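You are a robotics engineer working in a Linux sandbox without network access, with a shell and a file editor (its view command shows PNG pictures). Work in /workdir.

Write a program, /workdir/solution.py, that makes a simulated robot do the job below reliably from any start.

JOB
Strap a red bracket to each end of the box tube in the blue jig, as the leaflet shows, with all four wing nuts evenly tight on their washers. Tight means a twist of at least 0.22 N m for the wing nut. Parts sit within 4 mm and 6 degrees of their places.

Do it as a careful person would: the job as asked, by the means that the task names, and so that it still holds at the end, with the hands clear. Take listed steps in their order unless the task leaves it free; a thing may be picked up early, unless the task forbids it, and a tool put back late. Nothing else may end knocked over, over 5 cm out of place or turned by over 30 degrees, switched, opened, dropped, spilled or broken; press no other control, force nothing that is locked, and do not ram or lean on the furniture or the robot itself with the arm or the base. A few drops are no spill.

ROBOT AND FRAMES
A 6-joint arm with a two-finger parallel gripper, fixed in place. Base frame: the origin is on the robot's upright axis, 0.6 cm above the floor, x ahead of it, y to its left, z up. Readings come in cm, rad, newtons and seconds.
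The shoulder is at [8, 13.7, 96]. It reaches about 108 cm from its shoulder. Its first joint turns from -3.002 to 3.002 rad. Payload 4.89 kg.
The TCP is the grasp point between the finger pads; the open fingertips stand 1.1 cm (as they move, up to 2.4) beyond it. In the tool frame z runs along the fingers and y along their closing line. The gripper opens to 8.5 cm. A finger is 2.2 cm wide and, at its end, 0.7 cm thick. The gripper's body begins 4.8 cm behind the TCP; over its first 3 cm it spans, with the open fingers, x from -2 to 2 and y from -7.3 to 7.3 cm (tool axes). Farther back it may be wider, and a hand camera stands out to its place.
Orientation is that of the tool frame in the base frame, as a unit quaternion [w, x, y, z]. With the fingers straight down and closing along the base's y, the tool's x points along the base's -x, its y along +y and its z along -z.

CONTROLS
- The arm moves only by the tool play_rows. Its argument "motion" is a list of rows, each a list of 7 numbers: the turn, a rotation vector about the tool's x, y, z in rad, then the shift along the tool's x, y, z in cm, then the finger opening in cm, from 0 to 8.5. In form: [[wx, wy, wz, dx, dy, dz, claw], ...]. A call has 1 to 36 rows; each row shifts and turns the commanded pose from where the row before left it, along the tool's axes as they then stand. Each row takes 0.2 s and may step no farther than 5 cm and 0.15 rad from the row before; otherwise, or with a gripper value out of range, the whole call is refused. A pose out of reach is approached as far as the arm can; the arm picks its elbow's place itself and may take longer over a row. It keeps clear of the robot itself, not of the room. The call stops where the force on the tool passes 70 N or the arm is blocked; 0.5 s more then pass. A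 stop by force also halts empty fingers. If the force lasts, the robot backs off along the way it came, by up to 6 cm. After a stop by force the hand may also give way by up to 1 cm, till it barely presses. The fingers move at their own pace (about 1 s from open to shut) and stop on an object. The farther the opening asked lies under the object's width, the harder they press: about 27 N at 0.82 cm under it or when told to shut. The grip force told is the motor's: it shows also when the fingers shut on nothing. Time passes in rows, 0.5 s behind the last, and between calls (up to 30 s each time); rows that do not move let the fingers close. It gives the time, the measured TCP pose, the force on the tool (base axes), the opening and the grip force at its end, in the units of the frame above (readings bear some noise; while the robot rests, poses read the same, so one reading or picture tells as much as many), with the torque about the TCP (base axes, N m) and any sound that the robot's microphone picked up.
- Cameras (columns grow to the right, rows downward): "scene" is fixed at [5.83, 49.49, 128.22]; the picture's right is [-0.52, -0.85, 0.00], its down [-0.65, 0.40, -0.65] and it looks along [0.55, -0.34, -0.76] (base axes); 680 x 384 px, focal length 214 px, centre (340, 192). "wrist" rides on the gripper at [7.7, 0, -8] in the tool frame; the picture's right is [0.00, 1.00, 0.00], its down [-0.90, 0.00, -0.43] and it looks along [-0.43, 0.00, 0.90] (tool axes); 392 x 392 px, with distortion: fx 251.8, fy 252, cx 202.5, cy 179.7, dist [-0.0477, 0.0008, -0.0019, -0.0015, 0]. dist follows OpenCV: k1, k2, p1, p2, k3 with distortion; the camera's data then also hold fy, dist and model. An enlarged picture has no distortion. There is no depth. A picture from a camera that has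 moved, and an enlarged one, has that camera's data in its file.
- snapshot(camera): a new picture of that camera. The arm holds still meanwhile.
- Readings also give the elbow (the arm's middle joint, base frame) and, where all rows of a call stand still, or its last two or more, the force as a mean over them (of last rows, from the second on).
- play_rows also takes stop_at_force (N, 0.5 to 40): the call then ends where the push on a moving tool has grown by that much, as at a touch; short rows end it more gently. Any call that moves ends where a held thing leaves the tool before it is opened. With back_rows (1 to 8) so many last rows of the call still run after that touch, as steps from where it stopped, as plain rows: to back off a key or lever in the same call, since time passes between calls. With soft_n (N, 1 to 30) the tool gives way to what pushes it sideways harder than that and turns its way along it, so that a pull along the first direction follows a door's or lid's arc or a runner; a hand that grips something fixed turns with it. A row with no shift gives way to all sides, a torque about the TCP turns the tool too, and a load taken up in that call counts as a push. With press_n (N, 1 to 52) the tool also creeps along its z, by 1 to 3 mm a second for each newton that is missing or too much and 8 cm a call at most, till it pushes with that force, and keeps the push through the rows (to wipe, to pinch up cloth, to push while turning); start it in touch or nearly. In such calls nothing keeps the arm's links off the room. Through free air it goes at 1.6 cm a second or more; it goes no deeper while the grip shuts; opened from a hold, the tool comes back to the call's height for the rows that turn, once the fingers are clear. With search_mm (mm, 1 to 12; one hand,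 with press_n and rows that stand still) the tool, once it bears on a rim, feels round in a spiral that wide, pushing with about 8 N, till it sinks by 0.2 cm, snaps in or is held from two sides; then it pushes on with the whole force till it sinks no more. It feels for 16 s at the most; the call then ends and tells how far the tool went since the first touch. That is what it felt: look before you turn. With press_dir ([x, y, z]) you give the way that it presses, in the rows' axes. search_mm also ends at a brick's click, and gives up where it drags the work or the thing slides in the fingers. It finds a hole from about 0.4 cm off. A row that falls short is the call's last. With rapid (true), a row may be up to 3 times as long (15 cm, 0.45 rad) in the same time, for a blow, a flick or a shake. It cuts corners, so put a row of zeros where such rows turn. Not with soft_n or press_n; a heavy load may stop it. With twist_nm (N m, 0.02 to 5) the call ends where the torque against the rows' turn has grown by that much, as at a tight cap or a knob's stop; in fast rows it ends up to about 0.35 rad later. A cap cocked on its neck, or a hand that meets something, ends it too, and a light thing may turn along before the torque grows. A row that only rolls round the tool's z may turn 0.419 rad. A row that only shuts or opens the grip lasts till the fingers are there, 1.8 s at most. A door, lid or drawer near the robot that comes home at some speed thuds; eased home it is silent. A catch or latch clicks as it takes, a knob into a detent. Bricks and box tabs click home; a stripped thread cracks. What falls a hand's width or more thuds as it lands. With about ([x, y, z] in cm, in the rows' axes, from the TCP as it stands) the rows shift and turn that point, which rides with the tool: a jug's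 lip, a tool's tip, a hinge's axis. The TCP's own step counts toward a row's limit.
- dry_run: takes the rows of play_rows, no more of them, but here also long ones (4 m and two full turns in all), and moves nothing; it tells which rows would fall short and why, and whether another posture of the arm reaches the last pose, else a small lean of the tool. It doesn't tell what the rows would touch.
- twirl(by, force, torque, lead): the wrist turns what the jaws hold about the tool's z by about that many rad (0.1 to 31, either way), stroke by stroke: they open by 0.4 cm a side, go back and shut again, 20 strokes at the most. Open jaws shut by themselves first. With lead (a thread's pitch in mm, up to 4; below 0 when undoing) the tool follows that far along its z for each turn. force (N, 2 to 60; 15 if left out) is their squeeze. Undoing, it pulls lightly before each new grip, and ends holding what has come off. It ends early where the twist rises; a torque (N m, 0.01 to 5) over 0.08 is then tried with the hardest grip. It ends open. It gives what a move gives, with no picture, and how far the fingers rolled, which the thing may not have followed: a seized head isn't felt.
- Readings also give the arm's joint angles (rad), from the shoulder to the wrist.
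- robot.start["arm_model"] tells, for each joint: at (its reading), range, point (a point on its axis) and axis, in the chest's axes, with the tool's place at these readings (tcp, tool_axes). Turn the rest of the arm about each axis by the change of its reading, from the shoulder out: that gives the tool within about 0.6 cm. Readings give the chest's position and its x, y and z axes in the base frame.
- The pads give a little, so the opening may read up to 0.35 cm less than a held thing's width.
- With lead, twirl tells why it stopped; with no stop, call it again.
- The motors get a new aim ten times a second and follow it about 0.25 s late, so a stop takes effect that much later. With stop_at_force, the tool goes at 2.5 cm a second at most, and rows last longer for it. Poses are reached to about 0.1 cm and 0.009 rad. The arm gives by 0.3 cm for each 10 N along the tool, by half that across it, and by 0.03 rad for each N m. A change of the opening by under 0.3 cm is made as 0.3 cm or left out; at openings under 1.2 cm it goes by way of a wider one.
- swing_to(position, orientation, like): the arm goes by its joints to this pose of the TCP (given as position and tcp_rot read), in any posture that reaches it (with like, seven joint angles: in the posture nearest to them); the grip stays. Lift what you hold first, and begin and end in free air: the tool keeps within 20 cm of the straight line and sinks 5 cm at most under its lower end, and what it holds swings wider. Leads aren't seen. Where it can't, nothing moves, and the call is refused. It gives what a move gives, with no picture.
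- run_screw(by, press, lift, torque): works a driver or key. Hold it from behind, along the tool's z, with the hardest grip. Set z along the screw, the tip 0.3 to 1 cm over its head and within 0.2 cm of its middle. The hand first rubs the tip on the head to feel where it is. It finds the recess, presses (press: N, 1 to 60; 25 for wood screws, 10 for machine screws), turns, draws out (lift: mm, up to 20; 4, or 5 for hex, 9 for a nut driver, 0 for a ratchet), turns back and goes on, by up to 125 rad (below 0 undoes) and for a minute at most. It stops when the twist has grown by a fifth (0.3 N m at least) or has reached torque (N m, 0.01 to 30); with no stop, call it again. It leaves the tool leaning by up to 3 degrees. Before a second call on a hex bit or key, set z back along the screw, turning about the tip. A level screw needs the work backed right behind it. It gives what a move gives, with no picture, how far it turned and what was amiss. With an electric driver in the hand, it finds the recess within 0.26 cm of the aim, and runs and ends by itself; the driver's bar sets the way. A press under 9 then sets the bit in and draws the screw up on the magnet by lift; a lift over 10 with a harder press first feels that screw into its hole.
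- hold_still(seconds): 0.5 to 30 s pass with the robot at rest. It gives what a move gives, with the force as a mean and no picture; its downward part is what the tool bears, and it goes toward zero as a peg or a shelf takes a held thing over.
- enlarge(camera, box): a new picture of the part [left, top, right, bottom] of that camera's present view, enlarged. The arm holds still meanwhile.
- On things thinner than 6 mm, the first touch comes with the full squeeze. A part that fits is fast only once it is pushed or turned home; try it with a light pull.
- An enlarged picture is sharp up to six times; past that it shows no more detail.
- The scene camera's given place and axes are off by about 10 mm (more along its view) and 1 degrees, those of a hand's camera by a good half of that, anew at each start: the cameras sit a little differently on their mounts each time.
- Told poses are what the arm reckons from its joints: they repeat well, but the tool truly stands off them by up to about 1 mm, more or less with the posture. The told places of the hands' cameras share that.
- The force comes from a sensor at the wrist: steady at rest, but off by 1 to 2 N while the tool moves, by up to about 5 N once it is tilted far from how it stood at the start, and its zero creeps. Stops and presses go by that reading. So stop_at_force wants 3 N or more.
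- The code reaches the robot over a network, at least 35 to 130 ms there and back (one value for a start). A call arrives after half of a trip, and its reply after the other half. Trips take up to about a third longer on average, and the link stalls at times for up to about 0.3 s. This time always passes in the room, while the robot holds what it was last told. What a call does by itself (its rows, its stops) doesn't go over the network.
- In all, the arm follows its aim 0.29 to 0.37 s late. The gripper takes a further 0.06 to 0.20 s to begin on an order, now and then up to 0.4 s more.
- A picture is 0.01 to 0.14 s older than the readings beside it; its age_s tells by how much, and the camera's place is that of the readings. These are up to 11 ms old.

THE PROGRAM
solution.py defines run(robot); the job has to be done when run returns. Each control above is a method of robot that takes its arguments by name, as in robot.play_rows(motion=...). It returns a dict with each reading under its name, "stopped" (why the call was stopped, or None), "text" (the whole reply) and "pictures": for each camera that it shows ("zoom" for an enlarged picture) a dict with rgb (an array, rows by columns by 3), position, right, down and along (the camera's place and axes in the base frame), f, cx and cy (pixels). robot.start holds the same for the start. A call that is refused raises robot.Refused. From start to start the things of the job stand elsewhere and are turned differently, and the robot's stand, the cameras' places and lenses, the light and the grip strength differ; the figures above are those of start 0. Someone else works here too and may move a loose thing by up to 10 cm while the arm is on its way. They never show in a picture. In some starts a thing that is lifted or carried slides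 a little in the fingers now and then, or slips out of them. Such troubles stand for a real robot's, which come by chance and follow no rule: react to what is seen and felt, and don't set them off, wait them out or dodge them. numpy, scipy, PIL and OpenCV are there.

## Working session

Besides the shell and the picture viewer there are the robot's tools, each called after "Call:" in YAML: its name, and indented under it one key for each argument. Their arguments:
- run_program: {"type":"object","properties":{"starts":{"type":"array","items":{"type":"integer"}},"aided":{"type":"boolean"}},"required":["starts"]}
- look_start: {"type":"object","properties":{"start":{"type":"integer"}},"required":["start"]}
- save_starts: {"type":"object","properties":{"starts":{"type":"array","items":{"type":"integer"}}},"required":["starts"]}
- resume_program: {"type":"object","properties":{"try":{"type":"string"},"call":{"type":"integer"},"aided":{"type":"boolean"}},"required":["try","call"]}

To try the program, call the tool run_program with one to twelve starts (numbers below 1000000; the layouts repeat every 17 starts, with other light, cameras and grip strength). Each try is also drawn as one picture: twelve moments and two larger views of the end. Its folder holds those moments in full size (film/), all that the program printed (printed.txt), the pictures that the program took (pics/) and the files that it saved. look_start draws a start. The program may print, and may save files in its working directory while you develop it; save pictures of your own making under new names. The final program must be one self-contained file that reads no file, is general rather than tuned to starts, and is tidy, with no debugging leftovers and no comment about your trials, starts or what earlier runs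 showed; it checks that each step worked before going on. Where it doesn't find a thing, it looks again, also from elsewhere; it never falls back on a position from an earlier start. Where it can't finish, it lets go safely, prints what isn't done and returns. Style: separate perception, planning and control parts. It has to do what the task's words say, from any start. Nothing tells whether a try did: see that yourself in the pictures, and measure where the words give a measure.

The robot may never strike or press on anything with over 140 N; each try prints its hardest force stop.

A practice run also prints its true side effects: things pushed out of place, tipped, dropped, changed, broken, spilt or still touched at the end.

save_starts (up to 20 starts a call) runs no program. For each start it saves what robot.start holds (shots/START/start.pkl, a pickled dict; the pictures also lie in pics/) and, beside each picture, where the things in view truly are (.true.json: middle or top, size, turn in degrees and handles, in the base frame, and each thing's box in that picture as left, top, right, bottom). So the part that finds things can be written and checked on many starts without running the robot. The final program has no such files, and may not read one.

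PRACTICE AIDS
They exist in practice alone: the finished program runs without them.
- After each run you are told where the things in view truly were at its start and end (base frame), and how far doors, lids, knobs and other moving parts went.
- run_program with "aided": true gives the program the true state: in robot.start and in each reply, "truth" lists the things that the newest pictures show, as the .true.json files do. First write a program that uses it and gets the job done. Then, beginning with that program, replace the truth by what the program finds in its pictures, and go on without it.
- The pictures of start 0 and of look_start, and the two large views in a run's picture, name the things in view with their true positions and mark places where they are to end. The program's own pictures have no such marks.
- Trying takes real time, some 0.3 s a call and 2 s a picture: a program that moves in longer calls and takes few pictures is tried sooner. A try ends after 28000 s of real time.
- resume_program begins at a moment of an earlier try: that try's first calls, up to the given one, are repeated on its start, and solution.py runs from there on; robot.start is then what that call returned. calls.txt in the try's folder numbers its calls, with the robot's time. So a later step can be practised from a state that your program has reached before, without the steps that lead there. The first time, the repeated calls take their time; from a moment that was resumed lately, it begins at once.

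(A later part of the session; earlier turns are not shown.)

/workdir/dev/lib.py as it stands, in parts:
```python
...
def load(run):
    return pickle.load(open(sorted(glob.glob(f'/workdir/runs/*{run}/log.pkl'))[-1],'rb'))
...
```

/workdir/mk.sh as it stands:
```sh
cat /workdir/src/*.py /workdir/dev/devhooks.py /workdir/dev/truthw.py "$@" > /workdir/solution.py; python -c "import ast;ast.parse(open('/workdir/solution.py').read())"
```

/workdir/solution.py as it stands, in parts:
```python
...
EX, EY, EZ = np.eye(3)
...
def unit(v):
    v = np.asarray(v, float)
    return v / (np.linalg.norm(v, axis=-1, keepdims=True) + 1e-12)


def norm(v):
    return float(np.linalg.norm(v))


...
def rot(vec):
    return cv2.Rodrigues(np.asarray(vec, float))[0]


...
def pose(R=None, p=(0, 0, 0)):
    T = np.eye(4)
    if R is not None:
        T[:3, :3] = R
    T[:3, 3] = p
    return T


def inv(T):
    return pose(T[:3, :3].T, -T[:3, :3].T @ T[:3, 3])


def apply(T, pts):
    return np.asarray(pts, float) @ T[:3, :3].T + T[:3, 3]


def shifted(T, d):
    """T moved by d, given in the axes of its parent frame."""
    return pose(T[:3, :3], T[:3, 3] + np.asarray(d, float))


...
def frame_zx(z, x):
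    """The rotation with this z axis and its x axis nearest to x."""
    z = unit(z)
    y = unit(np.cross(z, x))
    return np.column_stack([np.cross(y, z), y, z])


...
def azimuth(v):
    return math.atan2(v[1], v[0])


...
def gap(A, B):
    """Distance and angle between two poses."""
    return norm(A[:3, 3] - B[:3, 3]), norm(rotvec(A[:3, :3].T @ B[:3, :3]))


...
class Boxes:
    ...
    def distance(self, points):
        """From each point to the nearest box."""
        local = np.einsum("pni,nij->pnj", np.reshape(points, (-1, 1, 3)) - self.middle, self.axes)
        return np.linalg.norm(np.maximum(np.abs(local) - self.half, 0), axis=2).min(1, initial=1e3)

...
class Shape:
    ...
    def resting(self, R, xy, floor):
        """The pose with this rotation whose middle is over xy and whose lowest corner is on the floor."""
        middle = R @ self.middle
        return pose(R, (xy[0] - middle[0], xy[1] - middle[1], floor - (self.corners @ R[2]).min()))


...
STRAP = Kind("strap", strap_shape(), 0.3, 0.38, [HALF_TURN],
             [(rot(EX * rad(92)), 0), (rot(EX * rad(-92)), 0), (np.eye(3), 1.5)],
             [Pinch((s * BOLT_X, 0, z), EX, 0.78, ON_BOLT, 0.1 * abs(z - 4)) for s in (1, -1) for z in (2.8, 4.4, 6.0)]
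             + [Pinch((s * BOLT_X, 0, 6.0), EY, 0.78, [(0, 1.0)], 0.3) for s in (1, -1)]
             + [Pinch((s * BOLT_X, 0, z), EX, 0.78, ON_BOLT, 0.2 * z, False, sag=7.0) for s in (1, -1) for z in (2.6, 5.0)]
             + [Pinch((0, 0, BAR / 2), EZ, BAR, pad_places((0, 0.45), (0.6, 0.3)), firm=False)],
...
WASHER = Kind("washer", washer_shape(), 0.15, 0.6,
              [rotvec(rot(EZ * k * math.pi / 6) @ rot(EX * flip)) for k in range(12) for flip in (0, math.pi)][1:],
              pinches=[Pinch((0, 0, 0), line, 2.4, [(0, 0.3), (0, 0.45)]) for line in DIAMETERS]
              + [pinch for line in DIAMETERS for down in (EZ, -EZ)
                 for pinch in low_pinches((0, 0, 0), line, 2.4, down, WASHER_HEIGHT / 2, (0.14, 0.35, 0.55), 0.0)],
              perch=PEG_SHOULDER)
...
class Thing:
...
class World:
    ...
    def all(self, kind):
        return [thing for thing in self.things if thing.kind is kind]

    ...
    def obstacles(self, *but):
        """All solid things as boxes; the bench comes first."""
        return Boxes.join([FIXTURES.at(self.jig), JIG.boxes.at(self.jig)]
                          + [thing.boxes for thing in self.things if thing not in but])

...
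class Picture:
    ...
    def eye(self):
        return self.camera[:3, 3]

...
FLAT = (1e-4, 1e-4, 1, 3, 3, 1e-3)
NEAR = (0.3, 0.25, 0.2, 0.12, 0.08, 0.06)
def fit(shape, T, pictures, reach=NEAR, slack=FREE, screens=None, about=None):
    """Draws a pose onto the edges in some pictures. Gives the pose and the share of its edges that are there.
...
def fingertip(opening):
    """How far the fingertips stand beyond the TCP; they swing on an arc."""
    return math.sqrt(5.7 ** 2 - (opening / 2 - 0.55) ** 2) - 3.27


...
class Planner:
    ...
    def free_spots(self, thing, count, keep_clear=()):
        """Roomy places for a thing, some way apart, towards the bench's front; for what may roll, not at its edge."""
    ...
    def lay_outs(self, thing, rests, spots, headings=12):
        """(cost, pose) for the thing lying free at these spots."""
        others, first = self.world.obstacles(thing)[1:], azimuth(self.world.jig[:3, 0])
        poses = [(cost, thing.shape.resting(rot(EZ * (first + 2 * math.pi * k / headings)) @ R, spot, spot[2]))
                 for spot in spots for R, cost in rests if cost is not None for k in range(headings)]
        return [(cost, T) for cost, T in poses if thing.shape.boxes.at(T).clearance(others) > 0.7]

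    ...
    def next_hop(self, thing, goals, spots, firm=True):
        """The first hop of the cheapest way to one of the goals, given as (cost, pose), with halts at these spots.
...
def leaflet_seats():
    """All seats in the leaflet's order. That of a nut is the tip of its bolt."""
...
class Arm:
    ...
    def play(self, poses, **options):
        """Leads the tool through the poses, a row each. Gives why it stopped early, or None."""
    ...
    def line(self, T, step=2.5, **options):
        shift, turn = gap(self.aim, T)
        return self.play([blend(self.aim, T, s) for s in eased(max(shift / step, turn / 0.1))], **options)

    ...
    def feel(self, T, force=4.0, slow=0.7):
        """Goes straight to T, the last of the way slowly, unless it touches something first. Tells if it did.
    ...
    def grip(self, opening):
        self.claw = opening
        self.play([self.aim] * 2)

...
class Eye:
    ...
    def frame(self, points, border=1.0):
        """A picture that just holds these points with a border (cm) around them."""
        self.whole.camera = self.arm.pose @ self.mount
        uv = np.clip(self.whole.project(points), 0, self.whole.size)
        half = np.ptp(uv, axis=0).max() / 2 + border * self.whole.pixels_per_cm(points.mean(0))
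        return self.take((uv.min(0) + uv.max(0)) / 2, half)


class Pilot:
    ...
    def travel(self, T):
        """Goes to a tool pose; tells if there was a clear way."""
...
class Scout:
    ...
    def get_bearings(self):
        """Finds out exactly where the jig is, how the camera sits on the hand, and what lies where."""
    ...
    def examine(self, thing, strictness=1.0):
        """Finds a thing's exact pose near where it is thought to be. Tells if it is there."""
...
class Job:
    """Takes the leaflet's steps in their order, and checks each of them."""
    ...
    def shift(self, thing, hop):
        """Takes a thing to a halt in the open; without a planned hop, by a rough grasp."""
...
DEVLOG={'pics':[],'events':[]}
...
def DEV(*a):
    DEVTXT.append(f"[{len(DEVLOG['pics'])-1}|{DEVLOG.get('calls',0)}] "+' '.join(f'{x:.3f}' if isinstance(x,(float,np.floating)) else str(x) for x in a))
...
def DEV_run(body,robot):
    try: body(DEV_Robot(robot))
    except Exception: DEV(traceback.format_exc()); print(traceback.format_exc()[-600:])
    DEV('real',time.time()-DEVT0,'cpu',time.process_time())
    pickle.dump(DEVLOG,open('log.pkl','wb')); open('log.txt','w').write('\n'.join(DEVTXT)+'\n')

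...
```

```bash
cd /workdir && for r in 025 026 027; do echo == $r; grep -v "state\|examine\|at rest\|>>" runs/${r}_start7/log.txt | cut -d' ' -f2- | cut -c1-150; done; sed -n 1,58p src/f_kin.py | head -40
```

```text
== 025
touch True -0.018
0 0.000 0.00 0.0 | 2.6 0.0 dz 0.03 F 0.4 | 2.28 0.0 dz 0.13 F 3.4 | 1.99 0.1 dz 0.23 F 5.9
0 0.130 0.00 -0.4 | 2.6 0.0 dz 0.03 F 0.6 | 2.28 0.5 dz 0.13 F 3.3 | 1.99 0.1 dz 0.22 F 5.0
0 0.260 0.04 0.0 | 2.6 0.0 dz 0.04 F -0.2 | 2.28 0.0 dz 0.05 F 0.5 | 2.2 14.7 dz 0.09 F 2.8
0 0.390 -0.01 -0.1 | 2.68 0.1 dz 0.00 F -0.2 | 2.28 0.0 dz 0.07 F 1.6 | 1.99 0.0 dz 0.22 F 5.0
0 0.520 0.10 -0.5 | 2.6 0.0 dz 0.09 F -0.4 | 2.32 0.0 dz 0.14 F 0.4 | 1.92 0.0 dz 0.24 F 3.9
0 0.650 0.02 -0.3 | 2.6 0.5 dz 0.03 F 0.2 | 2.32 0.5 dz 0.12 F 2.6 | 1.92 0.1 dz 0.26 F 5.6
no way
real 66.326 cpu 1.319
== 026
no way
touch True -0.029
-0.250 0.000 0.03 -0.1 | 2.32 0.6 dz 0.08 F 2.2 | 2.03 0.7 dz 0.16 F 5.9
-0.250 0.130 0.06 -0.3 | 2.28 0.1 dz 0.06 F -0.3 | 1.77 0.3 dz 0.23 F 3.4
-0.250 0.260 0.02 0.1 | 2.36 0.4 dz 0.04 F 0.3 | 2.2 17.8 dz 0.06 F -0.1 | 2.2 32.2 dz 0.06 F -0.2
-0.250 0.390 0.00 -0.2 | 2.28 0.3 dz 0.04 F 0.5 | 2.2 18.6 dz 0.05 F -0.1 | 2.2 32.8 dz 0.05 F -0.1
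-0.250 0.520 0.01 0.5 | 2.28 0.5 dz 0.06 F 0.5 | 1.81 1.0 dz 0.16 F 3.7
-0.250 0.650 0.02 0.2 | 2.32 0.1 dz 0.06 F 0.0 | 2.03 0.1 dz 0.11 F 1.5
touch True -0.008
0 0.100 0.02 -0.5 | 2.28 0.0 dz 0.13 F 2.2 | 1.99 0.1 dz 0.22 F 4.5
0 0.150 0.02 -0.5 | 2.28 0.6 dz 0.07 F 1.2 | 1.99 0.1 dz 0.22 F 6.3
0 0.200 -0.01 1.4 | 2.28 0.8 dz 0.03 F 2.3 | 1.92 4.3 dz 0.22 F 7.0
0 0.250 0.03 -0.3 | 2.28 0.0 dz 0.04 F 0.3 | 2.2 15.3 dz 0.07 F 0.5 | 1.56 0.0 dz 0.26 F 0.3
0 0.300 0.18 3.0 | 2.28 1.1 dz 0.22 F 4.9 | 1.99 1.0 dz 0.24 F 5.3
0 0.350 0.15 4.3 | 2.32 0.8 dz 0.20 F 5.5 | 2.03 1.2 dz 0.23 F 5.5
0 0.400 -0.01 0.0 | 2.32 0.2 dz 0.03 F 2.1 | 1.99 0.1 dz 0.21 F 6.1
0 0.450 0.02 -0.1 | 2.32 0.7 dz 0.06 F 2.1 | 1.92 0.1 dz 0.23 F 6.5
0 0.500 0.03 -0.3 | 2.32 0.6 dz 0.07 F 0.5 | 1.92 0.5 dz 0.23 F 4.6
0 0.550 0.03 -0.4 | 2.36 0.3 dz 0.09 F 1.2 | 1.92 0.0 dz 0.25 F 6.0
0 0.600 -0.01 0.4 | 2.36 0.3 dz 0.08 F 1.5 | 2.03 0.5 dz 0.21 F 4.7
0 0.650 0.00 -0.1 | 2.36 1.3 dz 0.03 F 2.8 | 1.96 0.0 dz 0.23 F 6.9
0 0.700 0.01 -0.3 | 2.28 0.8 dz 0.16 F 3.1 | 1.99 1.1 dz 0.22 F 6.2
0 0.750 -0.01 -0.2 | 2.28 0.4 dz 0.15 F 3.2 | 1.99 0.2 dz 0.21 F 6.8
0 0.800 0.04 -0.4 | 2.28 0.1 dz 0.13 F 2.8 | 1.99 0.3 dz 0.20 F 5.3
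0 0.850 -0.02 0.7 | 2.28 0.1 dz 0.09 F 2.4 | 1.99 0.0 dz 0.22 F 5.6
0 0.900 0.00 -0.3 | 2.28 0.3 dz 0.03 F 2.6 | 1.99 0.0 dz 0.21 F 7.1
0 0.950 -0.01 0.9 | 2.28 0.0 dz 0.03 F 0.2 | 2.2 16.5 dz 0.03 F 2.5 | 2.13 29.0 dz 0.13 F 2.4
0 1.000 0.15 5.2 | 2.32 1.0 dz 0.22 F 5.9 | 1.99 0.7 dz 0.23 F 5.7
0 1.050 0.16 4.0 | 2.32 1.0 dz 0.20 F 5.9 | 2.03 0.4 dz 0.20 F 5.3
0 1.100 -0.02 0.1 | 2.32 0.0 dz 0.02 F 0.6 | 1.92 0.0 dz 0.24 F 4.4
0 1.150 0.03 0.2 | 2.32 0.1 dz 0.04 F -0.1 | 1.99 0.5 dz 0.21 F 5.2
0 1.200 0.00 -0.2 | 2.28 0.1 dz 0.07 F 1.8 | 1.84 0.0 dz 0.24 F 5.9
0 1.250 0.00 0.0 | 2.28 0.0 dz 0.16 F 3.5 | 1.96 0.0 dz 0.22 F 6.4
real 229.301 cpu 2.257
== 027
touch True -0.022
0.120 0.000 0.01 -0.2 | 2.36 2.0 dz 0.08 F 1.3 | 1.92 0.0 dz 0.22 F 5.6
0.120 0.130 -0.01 -0.4 | 2.24 1.1 dz 0.04 F 2.5 | 2.2 17.9 dz 0.04 F 3.0 | 2.2 32.1 dz 0.05 F 3.3
0.120 0.260 0.05 -0.3 | 2.28 0.1 dz 0.05 F 0.2 | 2.2 17.8 dz 0.06 F -0.3 | 2.2 32.5 dz 0.06 F 2.7
0.120 0.390 0.03 -0.4 | 2.36 0.9 dz 0.04 F 0.1 | 2.17 15.0 dz 0.10 F 2.7 | 2.17 25.3 dz 0.10 F 3.0
0.120 0.520 0.00 1.8 | 2.36 0.6 dz 0.04 F 3.1 | 2.24 12.4 dz 0.05 F 2.5 | 2.2 30.6 dz 0.06 F 2.8
0.120 0.650 0.02 -0.5 | 2.28 0.6 dz 0.05 F 0.6 | 1.96 0.1 dz 0.27 F -0.3
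touch True -0.026
0.300 0.000 -0.01 -0.1 | 2.32 0.1 dz 0.06 F 0.0 | 2.2 12.1 dz 0.09 F 2.1 | 2.2 31.4 dz 0.09 F 2.6
0.300 0.130 0.03 -0.4 | 2.36 0.3 dz 0.05 F -0.2 | 1.96 0.0 dz 0.24 F 0.9
0.300 0.260 0.02 -0.2 | 2.28 1.1 dz 0.08 F -0.5 | 1.99 0.0 dz 0.23 F 0.9
0.300 0.390 -0.03 0.4 | 2.32 0.1 dz 0.06 F 0.4 | 1.92 0.5 dz 0.15 F 2.0
0.300 0.520 -0.02 0.8 | 2.2 0.1 dz 0.06 F 2.6 | 1.96 0.4 dz 0.10 F 3.2
0.300 0.650 0.01 -0.7 | 2.32 0.2 dz 0.06 F -0.3 | 2.03 0.3 dz 0.10 F 0.6
touch True -0.006
0.300 0.000 0.01 -0.6 | 2.32 0.0 dz 0.03 F 0.0 | 2.2 19.5 dz 0.05 F 2.9 | 2.2 33.2 dz 0.05 F 2.6
0.300 0.130 0.03 -0.5 | 2.24 0.0 dz 0.06 F 0.0 | 2.2 18.4 dz 0.06 F -0.4 | 2.2 32.5 dz 0.07 F -0.7
0.300 0.260 0.01 -0.6 | 2.36 0.0 dz 0.03 F 0.0 | 1.96 0.8 dz 0.15 F 2.4
0.300 0.390 0.06 -0.8 | 2.28 0.1 dz 0.05 F -0.7 | 1.99 0.4 dz 0.11 F 1.5
0.300 0.520 0.03 -0.6 | 2.28 0.1 dz 0.04 F 0.3 | 1.99 0.6 dz 0.09 F 1.7
0.300 0.650 -0.02 -0.4 | 2.28 0.1 dz 0.06 F 0.1 | 1.99 0.5 dz 0.09 F 2.5
touch True -0.030
0.550 0.000 0.04 -0.7 | 2.28 0.5 dz 0.08 F -0.2 | 2.24 18.3 dz 0.08 F 2.9 | 2.24 31.4 dz 0.08 F 2.5
0.550 0.130 0.04 -0.3 | 2.28 0.2 dz 0.08 F -0.2 | 2.2 17.6 dz 0.09 F 2.5 | 2.2 31.7 dz 0.09 F 3.1
0.550 0.260 0.03 -0.3 | 2.28 0.3 dz 0.08 F -0.2 | 1.81 0.0 dz 0.23 F 6.5
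0.550 0.390 0.04 -0.4 | 2.32 0.2 dz 0.08 F -0.3 | 2.2 20.6 dz 0.10 F 1.4 | 2.2 32.8 dz 0.10 F 2.3
0.550 0.520 0.02 1.9 | 2.28 0.3 dz 0.07 F 2.9 | 2.24 17.9 dz 0.08 F 2.9 | 2.24 30.4 dz 0.09 F 2.9
0.550 0.650 0.03 -0.4 | 2.36 0.1 dz 0.06 F -0.2 | 1.96 0.1 dz 0.08 F -0.1
recognise washer lying 0.745
touch True -0.001
0.850 0.000 -0.01 0.3 | 2.28 9.0 dz 0.03 F 3.2 | 1.88 0.0 dz 0.05 F 0.1
0.850 0.130 0.01 1.0 | 2.28 0.2 dz 0.05 F -0.4 | 1.99 0.2 dz 0.03 F 3.3
0.850 0.260 0.02 0.5 | 2.28 0.1 dz 0.03 F 2.6 | 1.99 0.3 dz 0.04 F -0.5
0.850 0.390 0.00 0.0 | 2.32 0.1 dz 0.04 F -0.5 | 1.99 0.0 dz 0.05 F -0.5
0.850 0.520 0.02 -0.1 | 2.32 0.7 dz 0.03 F 1.1 | 1.99 0.3 dz 0.04 F 0.9
0.850 0.650 -0.01 3.5 | 2.32 1.0 dz 0.07 F 4.1 | 1.99 0.0 dz 0.07 F 3.3
real 262.635 cpu 2.630
# ======================================================================
# Planning: the arm's kinematics and the room it takes up
# ======================================================================

def fingertip(opening):
    """How far the fingertips stand beyond the TCP; they swing on an arc."""
    return math.sqrt(5.7 ** 2 - (opening / 2 - 0.55) ** 2) - 3.27


def finger_boxes(opening, sweep=None):
    """The two fingers in the tool frame; with sweep, all the room they take on the way to that opening."""
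    other = opening if sweep is None else sweep
    y0, y1, z = min(opening, other) / 2, max(opening, other) / 2, max(fingertip(opening), fingertip(other))
    return Boxes.around(mirrored(block((-1.1, 1.1), (y0, y1 + 0.75), (z - 3.8, z)), "y")
                        + mirrored(block((-0.9, 0.9), (y1 + 0.7, y1 + 1.25), (z - 3.8, z - 0.6)), "y"))


def knuckle_boxes(opening):
    y, z = opening / 2, fingertip(opening)
    return Boxes.around(mirrored(block((-1.5, 1.5), (y, y + 3.2), (z - 6.0, z - 3.8)), "y")
                        + mirrored(block((-2, 2), (0.6 * y, max(6.3, y + 3.1)), (-10.5, z - 5.6)), "y")
                        + [block((-2, 2), (-3, 3), (-10.5, -4.8))])


HAND_BODY = Boxes.join([
    Boxes.around([block((-3.8, 3.8), (-3.8, 3.8), (-19, -8.6)), block((-5.7, -3), (-1.5, 1.5), (-12.3, -7.7)),
                  block((3, 8), (-0.8, 0.8), (-12.5, -9))]),
    Boxes.around([block((-1.7, 1.7), (-2.2, 2.2), (-3.0, 0.5))]).at(pose(rot(EY * -0.443), (7.7, 0, -7.9)))])


def hand_boxes(opening, sweep=None):
    return Boxes.join([finger_boxes(opening, sweep), knuckle_boxes(opening).grown(0.15), HAND_BODY.grown(0.4)])


class Kinematics:
    """Closed-form kinematics of the six-joint arm in its elbow-up, wrist-out posture."""

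    JOINTS = [0, 1, 3, 4, 5, 6]
    # Balls (middle, radius) that enclose the hand with room to spare.
    BALLS = np.array([(0, 0, -20, 6.3), (0, 0, -13, 7), (0, 4, -6, 6), (0, -4, -6, 6), (0, 0, 0, 8), (8, 0, -9, 6)])
```

```bash
cd /workdir && cat dev/truthw.py; python - <<'E'
import pickle
L=pickle.load(open('runs/028_start7/log.pkl','rb'))
print(len(L['truth']))
k=sorted(L['truth'])[40]
print([t for t in L['truth'][k] if 'washer' in t['name']][:1])
E
sed -n 1,96p src/a_geom.py | grep -n "^def \|^[A-Z]"
```

```text
def truth_world(things,J):
    """world from truth; nuts get only a rough place"""
    W=World(J); z=W.bench
    for t in things:
        c=np.array(t['centre']); R=rot(EZ*rad(t['yaw'])); n=t['name']
        if n=='box tube': W.things.append(Thing(TUBE,pose(R,[*c[:2],z+3])))
        if n=='peg board': W.things.append(Thing(PEG_BOARD,pose(R,[*c[:2],z])))
        if n=='batten board': W.things.append(Thing(BATTEN_BOARD,pose(R,[*c[:2],z])))
        if n=='leaflet': W.things.append(Thing(LEAFLET,pose(R,[*c[:2],z])@pose(None,(0,-6.05,0))))
        if n=='large washer': W.things.append(Thing(WASHER,pose(J[:3,:3],[*c[:2],z+2.3])))
        if n=='red angle bracket': W.things.append(Thing(BRACKET,BRACKET.shape.resting(rot(HALF_TURN)@R,c,z+1.9)))
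        if n=='black bolt strap': W.things.append(Thing(STRAP,STRAP.shape.resting(R@rot(EX*rad(-92)),c,z)))
    for t in things:
        c=np.array(t['centre'])
        if t['name']=='wing nut': W.things.append(Thing(NUT,NUT.shape.resting(rot(EZ*rad(t['yaw']))@rot(EX*rad(t['tilt'])),c,W.floor(c+.2*EZ))))
    return W
def uniq(things):
    out=[]
    for t in things:
        if not any(u['name']==t['name'] and norm(np.subtract(u['centre'],t['centre']))<1 for u in out): out.append(t)
    return out
250
[{'name': 'large washer', 'centre': [66.4, 38.0, 75.6], 'size': [2.4, 2.4, 0.2], 'yaw': -138.0, 'tilt': 0, 'foot_top_z': [75.5, 75.7]}]
15:EX, EY, EZ = np.eye(3)
19:def unit(v):
24:def norm(v):
28:def wrap(a, period=2 * math.pi):
32:def rot(vec):
36:def rotvec(R):
40:def pose(R=None, p=(0, 0, 0)):
48:def inv(T):
52:def apply(T, pts):
56:def shifted(T, d):
61:def turned(T, vec, centre=None):
68:def frame_zx(z, x):
75:def heading(a):
79:def azimuth(v):
83:def angle_between(a, b):
87:def gap(A, B):
92:def blend(A, B, s):
```

```bash
cd /workdir && cat > dev/x11.py <<'E'
def body(robot):
    job=Job(robot,leaflet_seats()); arm,W,H,P=job.arm,job.world,job.handler,job.planner
    job.scout.get_bearings()
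    rng=np.random.default_rng(1)
    V=[(0,1.1,1),(0.07,0.45,1),(0.14,0.3,1),(0.14,0.2,0),(0.35,0.2,0),(0.55,0.1,0),(0.07,0.3,0)]
    def yaw(w):
        c=[t for t in DEVLOG['truth'][max(DEVLOG['truth'])] if t['name']=='large washer']
        return min(c,key=lambda t:norm(t['centre']-w.middle)) if c else None
    n=0; used=[]
    while n<98 and len(used)<4:
        w=min([t for t in W.all(WASHER) if t not in used],key=lambda t:norm(t.middle-W.jig[:3,3])); used.append(w)
        spot=P.free_spots(Thing(STRAP,w.pose),1)[0]; DEV('spot',apply(inv(W.jig),spot))
        job.shift(w,P.next_hop(w,P.lay_outs(w,WASHER.rests,[spot]),[],False))
        job.scout.examine(w)
        while n<98:
            lean,off,wig=V[n%7]; hard=(n//7)%2; roll=rng.uniform(-.4,.4)
            def T():
                R=W.jig[:3,:3]@rot(EZ*(roll+math.pi/2))@frame_zx(-EZ,EY)@rot(EY*lean)
                if R[2,0]<0: R=R@rot(EY*-2*lean)
                return pose(R,w.middle-.1*EZ-off*unit(R[:,0]*(1,1,0))-R@(-1.1,0,fingertip(3.0)))
            if gap(arm.pose,T())[0]<8 and gap(arm.pose,T())[1]<1.2: arm.line(shifted(T(),3*EZ))
            elif not job.pilot.travel(shifted(T(),3*EZ)): DEV('no way'); break
            if arm.claw!=3.0: arm.grip(3.0)
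            pic=job.scout.eye.frame(apply(w.pose,w.shape.corners),1.5)
            Tw,sc=fit(w.shape,w.pose,[pic],(0.8,0.5,*NEAR),FLAT)
            if sc<0.55:
                robot.snapshot(camera='scene'); t=yaw(w); DEV('lost',sc,apply(inv(W.jig),t['centre']))
                w.pose=w.shape.resting(np.eye(3),np.array(t['centre']),W.bench)
                if not job.scout.examine(w) or W.obstacles(w)[1:].distance(w.middle)[0]<3: break
                continue
            w.pose=Tw; tool=T(); t=yaw(w); d=(t['yaw']-math.degrees(azimuth(tool[:3,1])))%45 if t else -1
            arm.line(shifted(tool,0.4*EZ)); arm.feel(shifted(tool,-0.4*EZ),3.0,1.0); z=arm.pose[2,3]
            tool=shifted(tool,EZ*(z-tool[2,3])); n+=1
            if wig:
                up=shifted(tool,0.04*EZ)
                arm.play([up]+[up@pose(None,(0,y,0)) for y in (.4,.8,.8,.4,0,-.4,-.8,-.8,-.4,0)*3])
            arm.line(tool); o=[f'z {arm.pose[2,3]-z:.2f}']
            for ask in (2.62,2.3,1.98,1.66)[:3+hard]:
                arm.grip(ask); o.append(f'| {arm.opening} {arm.squeeze} dz {arm.pose[2,3]-z:.2f}')
                if ask<2 and arm.squeeze<6: break
            res='miss'
            if arm.squeeze>6:
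                hold=inv(arm.pose)@w.pose
                up=shifted(arm.aim,0.5*EZ); st=arm.line(up,0.3)
                up=shifted(up,(spot-w.middle)*(1,1,0)); st=st or arm.line(up)
                k=0
                while not st and k<2:
                    st=arm.play([shifted(up,W.jig[:3,0]*x) for x in (1,3,3,1,-1,-3,-3,-1)*4+(0,)]); k+=1
                res='HELD' if not st and arm.squeeze>6 else f'LOST{k}'
                o.append(f'-> {arm.opening} {arm.squeeze}')
                if res=='HELD': arm.line(shifted(up,-0.42*EZ),0.3)
                w.pose=w.shape.resting(np.eye(3),(arm.pose@hold)[:3,3],W.bench)
            DEV('TRIAL',lean,off,wig,hard,res,f'd {d:.0f}',*o[:1],*o[2:])
            if res.startswith('LOST'): arm.line(shifted(arm.aim,2*EZ))
            arm.grip(3.0); arm.line(shifted(arm.aim,2*EZ))
def run(robot): DEV_run(body,robot)
E
cp solution.py /tmp/sol_dev_036.py; sh mk.sh dev/x11.py
```

```text
(no output)
```

Call:
run_program:
  starts: [54,53]
  aided: true

```text
start 54: the program ran to its end; ended at 2798 s after 1601 calls; force stops 4, the hardest at 70 N; side effects: none; picture: runs/037_start54/film.png
truly, at the start (base frame, cm): box tube middle [26.3, 80.8, 77.8], turned 124.0 degrees; black bolt strap middle [57.9, 62.0, 75.3], turned -39.0 degrees; red angle bracket middle [39.8, 70.1, 78.6], turned -135.0 degrees; large washer middle [78.9, 42.7, 77.1], turned -129.0 degrees; large washer middle [83.6, 38.9, 77.1], turned -129.0 degrees; black bolt strap middle [67.9, 54.8, 75.3], turned -27.0 degrees; red angle bracket middle [45.1, 64.8, 78.6], turned -135.0 degrees; large washer middle [82.1, 46.6, 77.1], turned -129.0 degrees; large washer middle [86.8, 42.8, 77.1], turned -129.0 degrees; wing nut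 middle [73.0, 20.0, 75.6], turned 92.0 degrees; wing nut middle [53.5, 35.6, 75.6], turned 19.0 degrees; wing nut middle [64.2, 44.6, 76.3], turned -45.0 degrees; wing nut middle [71.2, 57.3, 75.6], turned 134.0 degrees; batten board middle [42.1, 67.8, 77.5], turned -45.0 degrees; leaflet middle [72.7, 72.0, 89.5], turned -39.0 degrees
truly, at the end (base frame, cm): box tube middle [26.3, 80.8, 77.8], turned 124.0 degrees; black bolt strap middle [57.9, 62.0, 75.3], turned -39.0 degrees; red angle bracket middle [39.8, 70.1, 78.6], turned -135.0 degrees; large washer middle [31.4, 53.6, 74.9], turned -161.0 degrees; black bolt strap middle [67.9, 54.8, 75.3], turned -27.0 degrees; red angle bracket middle [45.1, 64.8, 78.6], turned -135.0 degrees; batten board middle [42.1, 67.8, 77.5], turned -45.0 degrees; leaflet middle [72.7, 72.0, 89.5], turned -39.0 degrees

start 53: the program ran to its end; ended at 2244 s after 1366 calls; force stops 1, the hardest at 70 N; side effects: none; picture: runs/037_start53/film.png
truly, at the start (base frame, cm): box tube middle [30.1, 75.3, 77.4], turned 145.0 degrees; black bolt strap middle [68.0, 59.4, 74.9], turned -22.0 degrees; red angle bracket middle [42.2, 61.8, 78.2], turned -139.0 degrees; large washer middle [80.1, 35.0, 76.7], turned -131.0 degrees; large washer middle [84.6, 31.1, 76.7], turned -131.0 degrees; black bolt strap middle [77.4, 50.6, 74.9], turned -43.0 degrees; red angle bracket middle [47.2, 56.1, 78.2], turned -139.0 degrees; large washer middle [83.3, 38.8, 76.7], turned -131.0 degrees; large washer middle [87.9, 34.9, 76.7], turned -131.0 degrees; wing nut middle [62.6, 24.8, 75.2], turned 169.0 degrees; wing nut middle [94.5, 38.7, 75.2], turned -167.0 degrees; wing nut middle [72.3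, 19.9, 75.2], turned 2.0 degrees; wing nut middle [61.5, 33.0, 75.2], turned -9.0 degrees; batten board middle [44.3, 59.4, 77.1], turned -49.0 degrees
truly, at the end (base frame, cm): box tube middle [30.0, 84.6, 77.4], turned 179.0 degrees; black bolt strap middle [68.0, 59.4, 74.9], turned -22.0 degrees; red angle bracket middle [40.3, 75.5, 78.2], turned 148.0 degrees; large washer middle [25.5, 65.2, 74.5], turned 111.0 degrees; large washer middle [84.6, 31.1, 76.7], turned -131.0 degrees; black bolt strap middle [77.4, 50.6, 74.9], turned -43.0 degrees; red angle bracket middle [38.2, 71.9, 77.5], turned 149.0 degrees; large washer middle [83.3, 38.8, 76.7], turned -131.0 degrees; large washer middle [87.9, 34.9, 76.7], turned -131.0 degrees; wing nut middle [62.6, 24.8, 75.2], turned 169.0 degrees; wing nut middle [94.5, 38.7, 75.2], turned -167.0 degrees; wing nut middle [72.3, 19.9, 75.2], turned 2.0 degrees; wing nut middle [61.5, 33.0, 75.2], turned -9.0 degrees; batten board middle [38.5, 72.5, 77.1], turned -121.0 degrees
```

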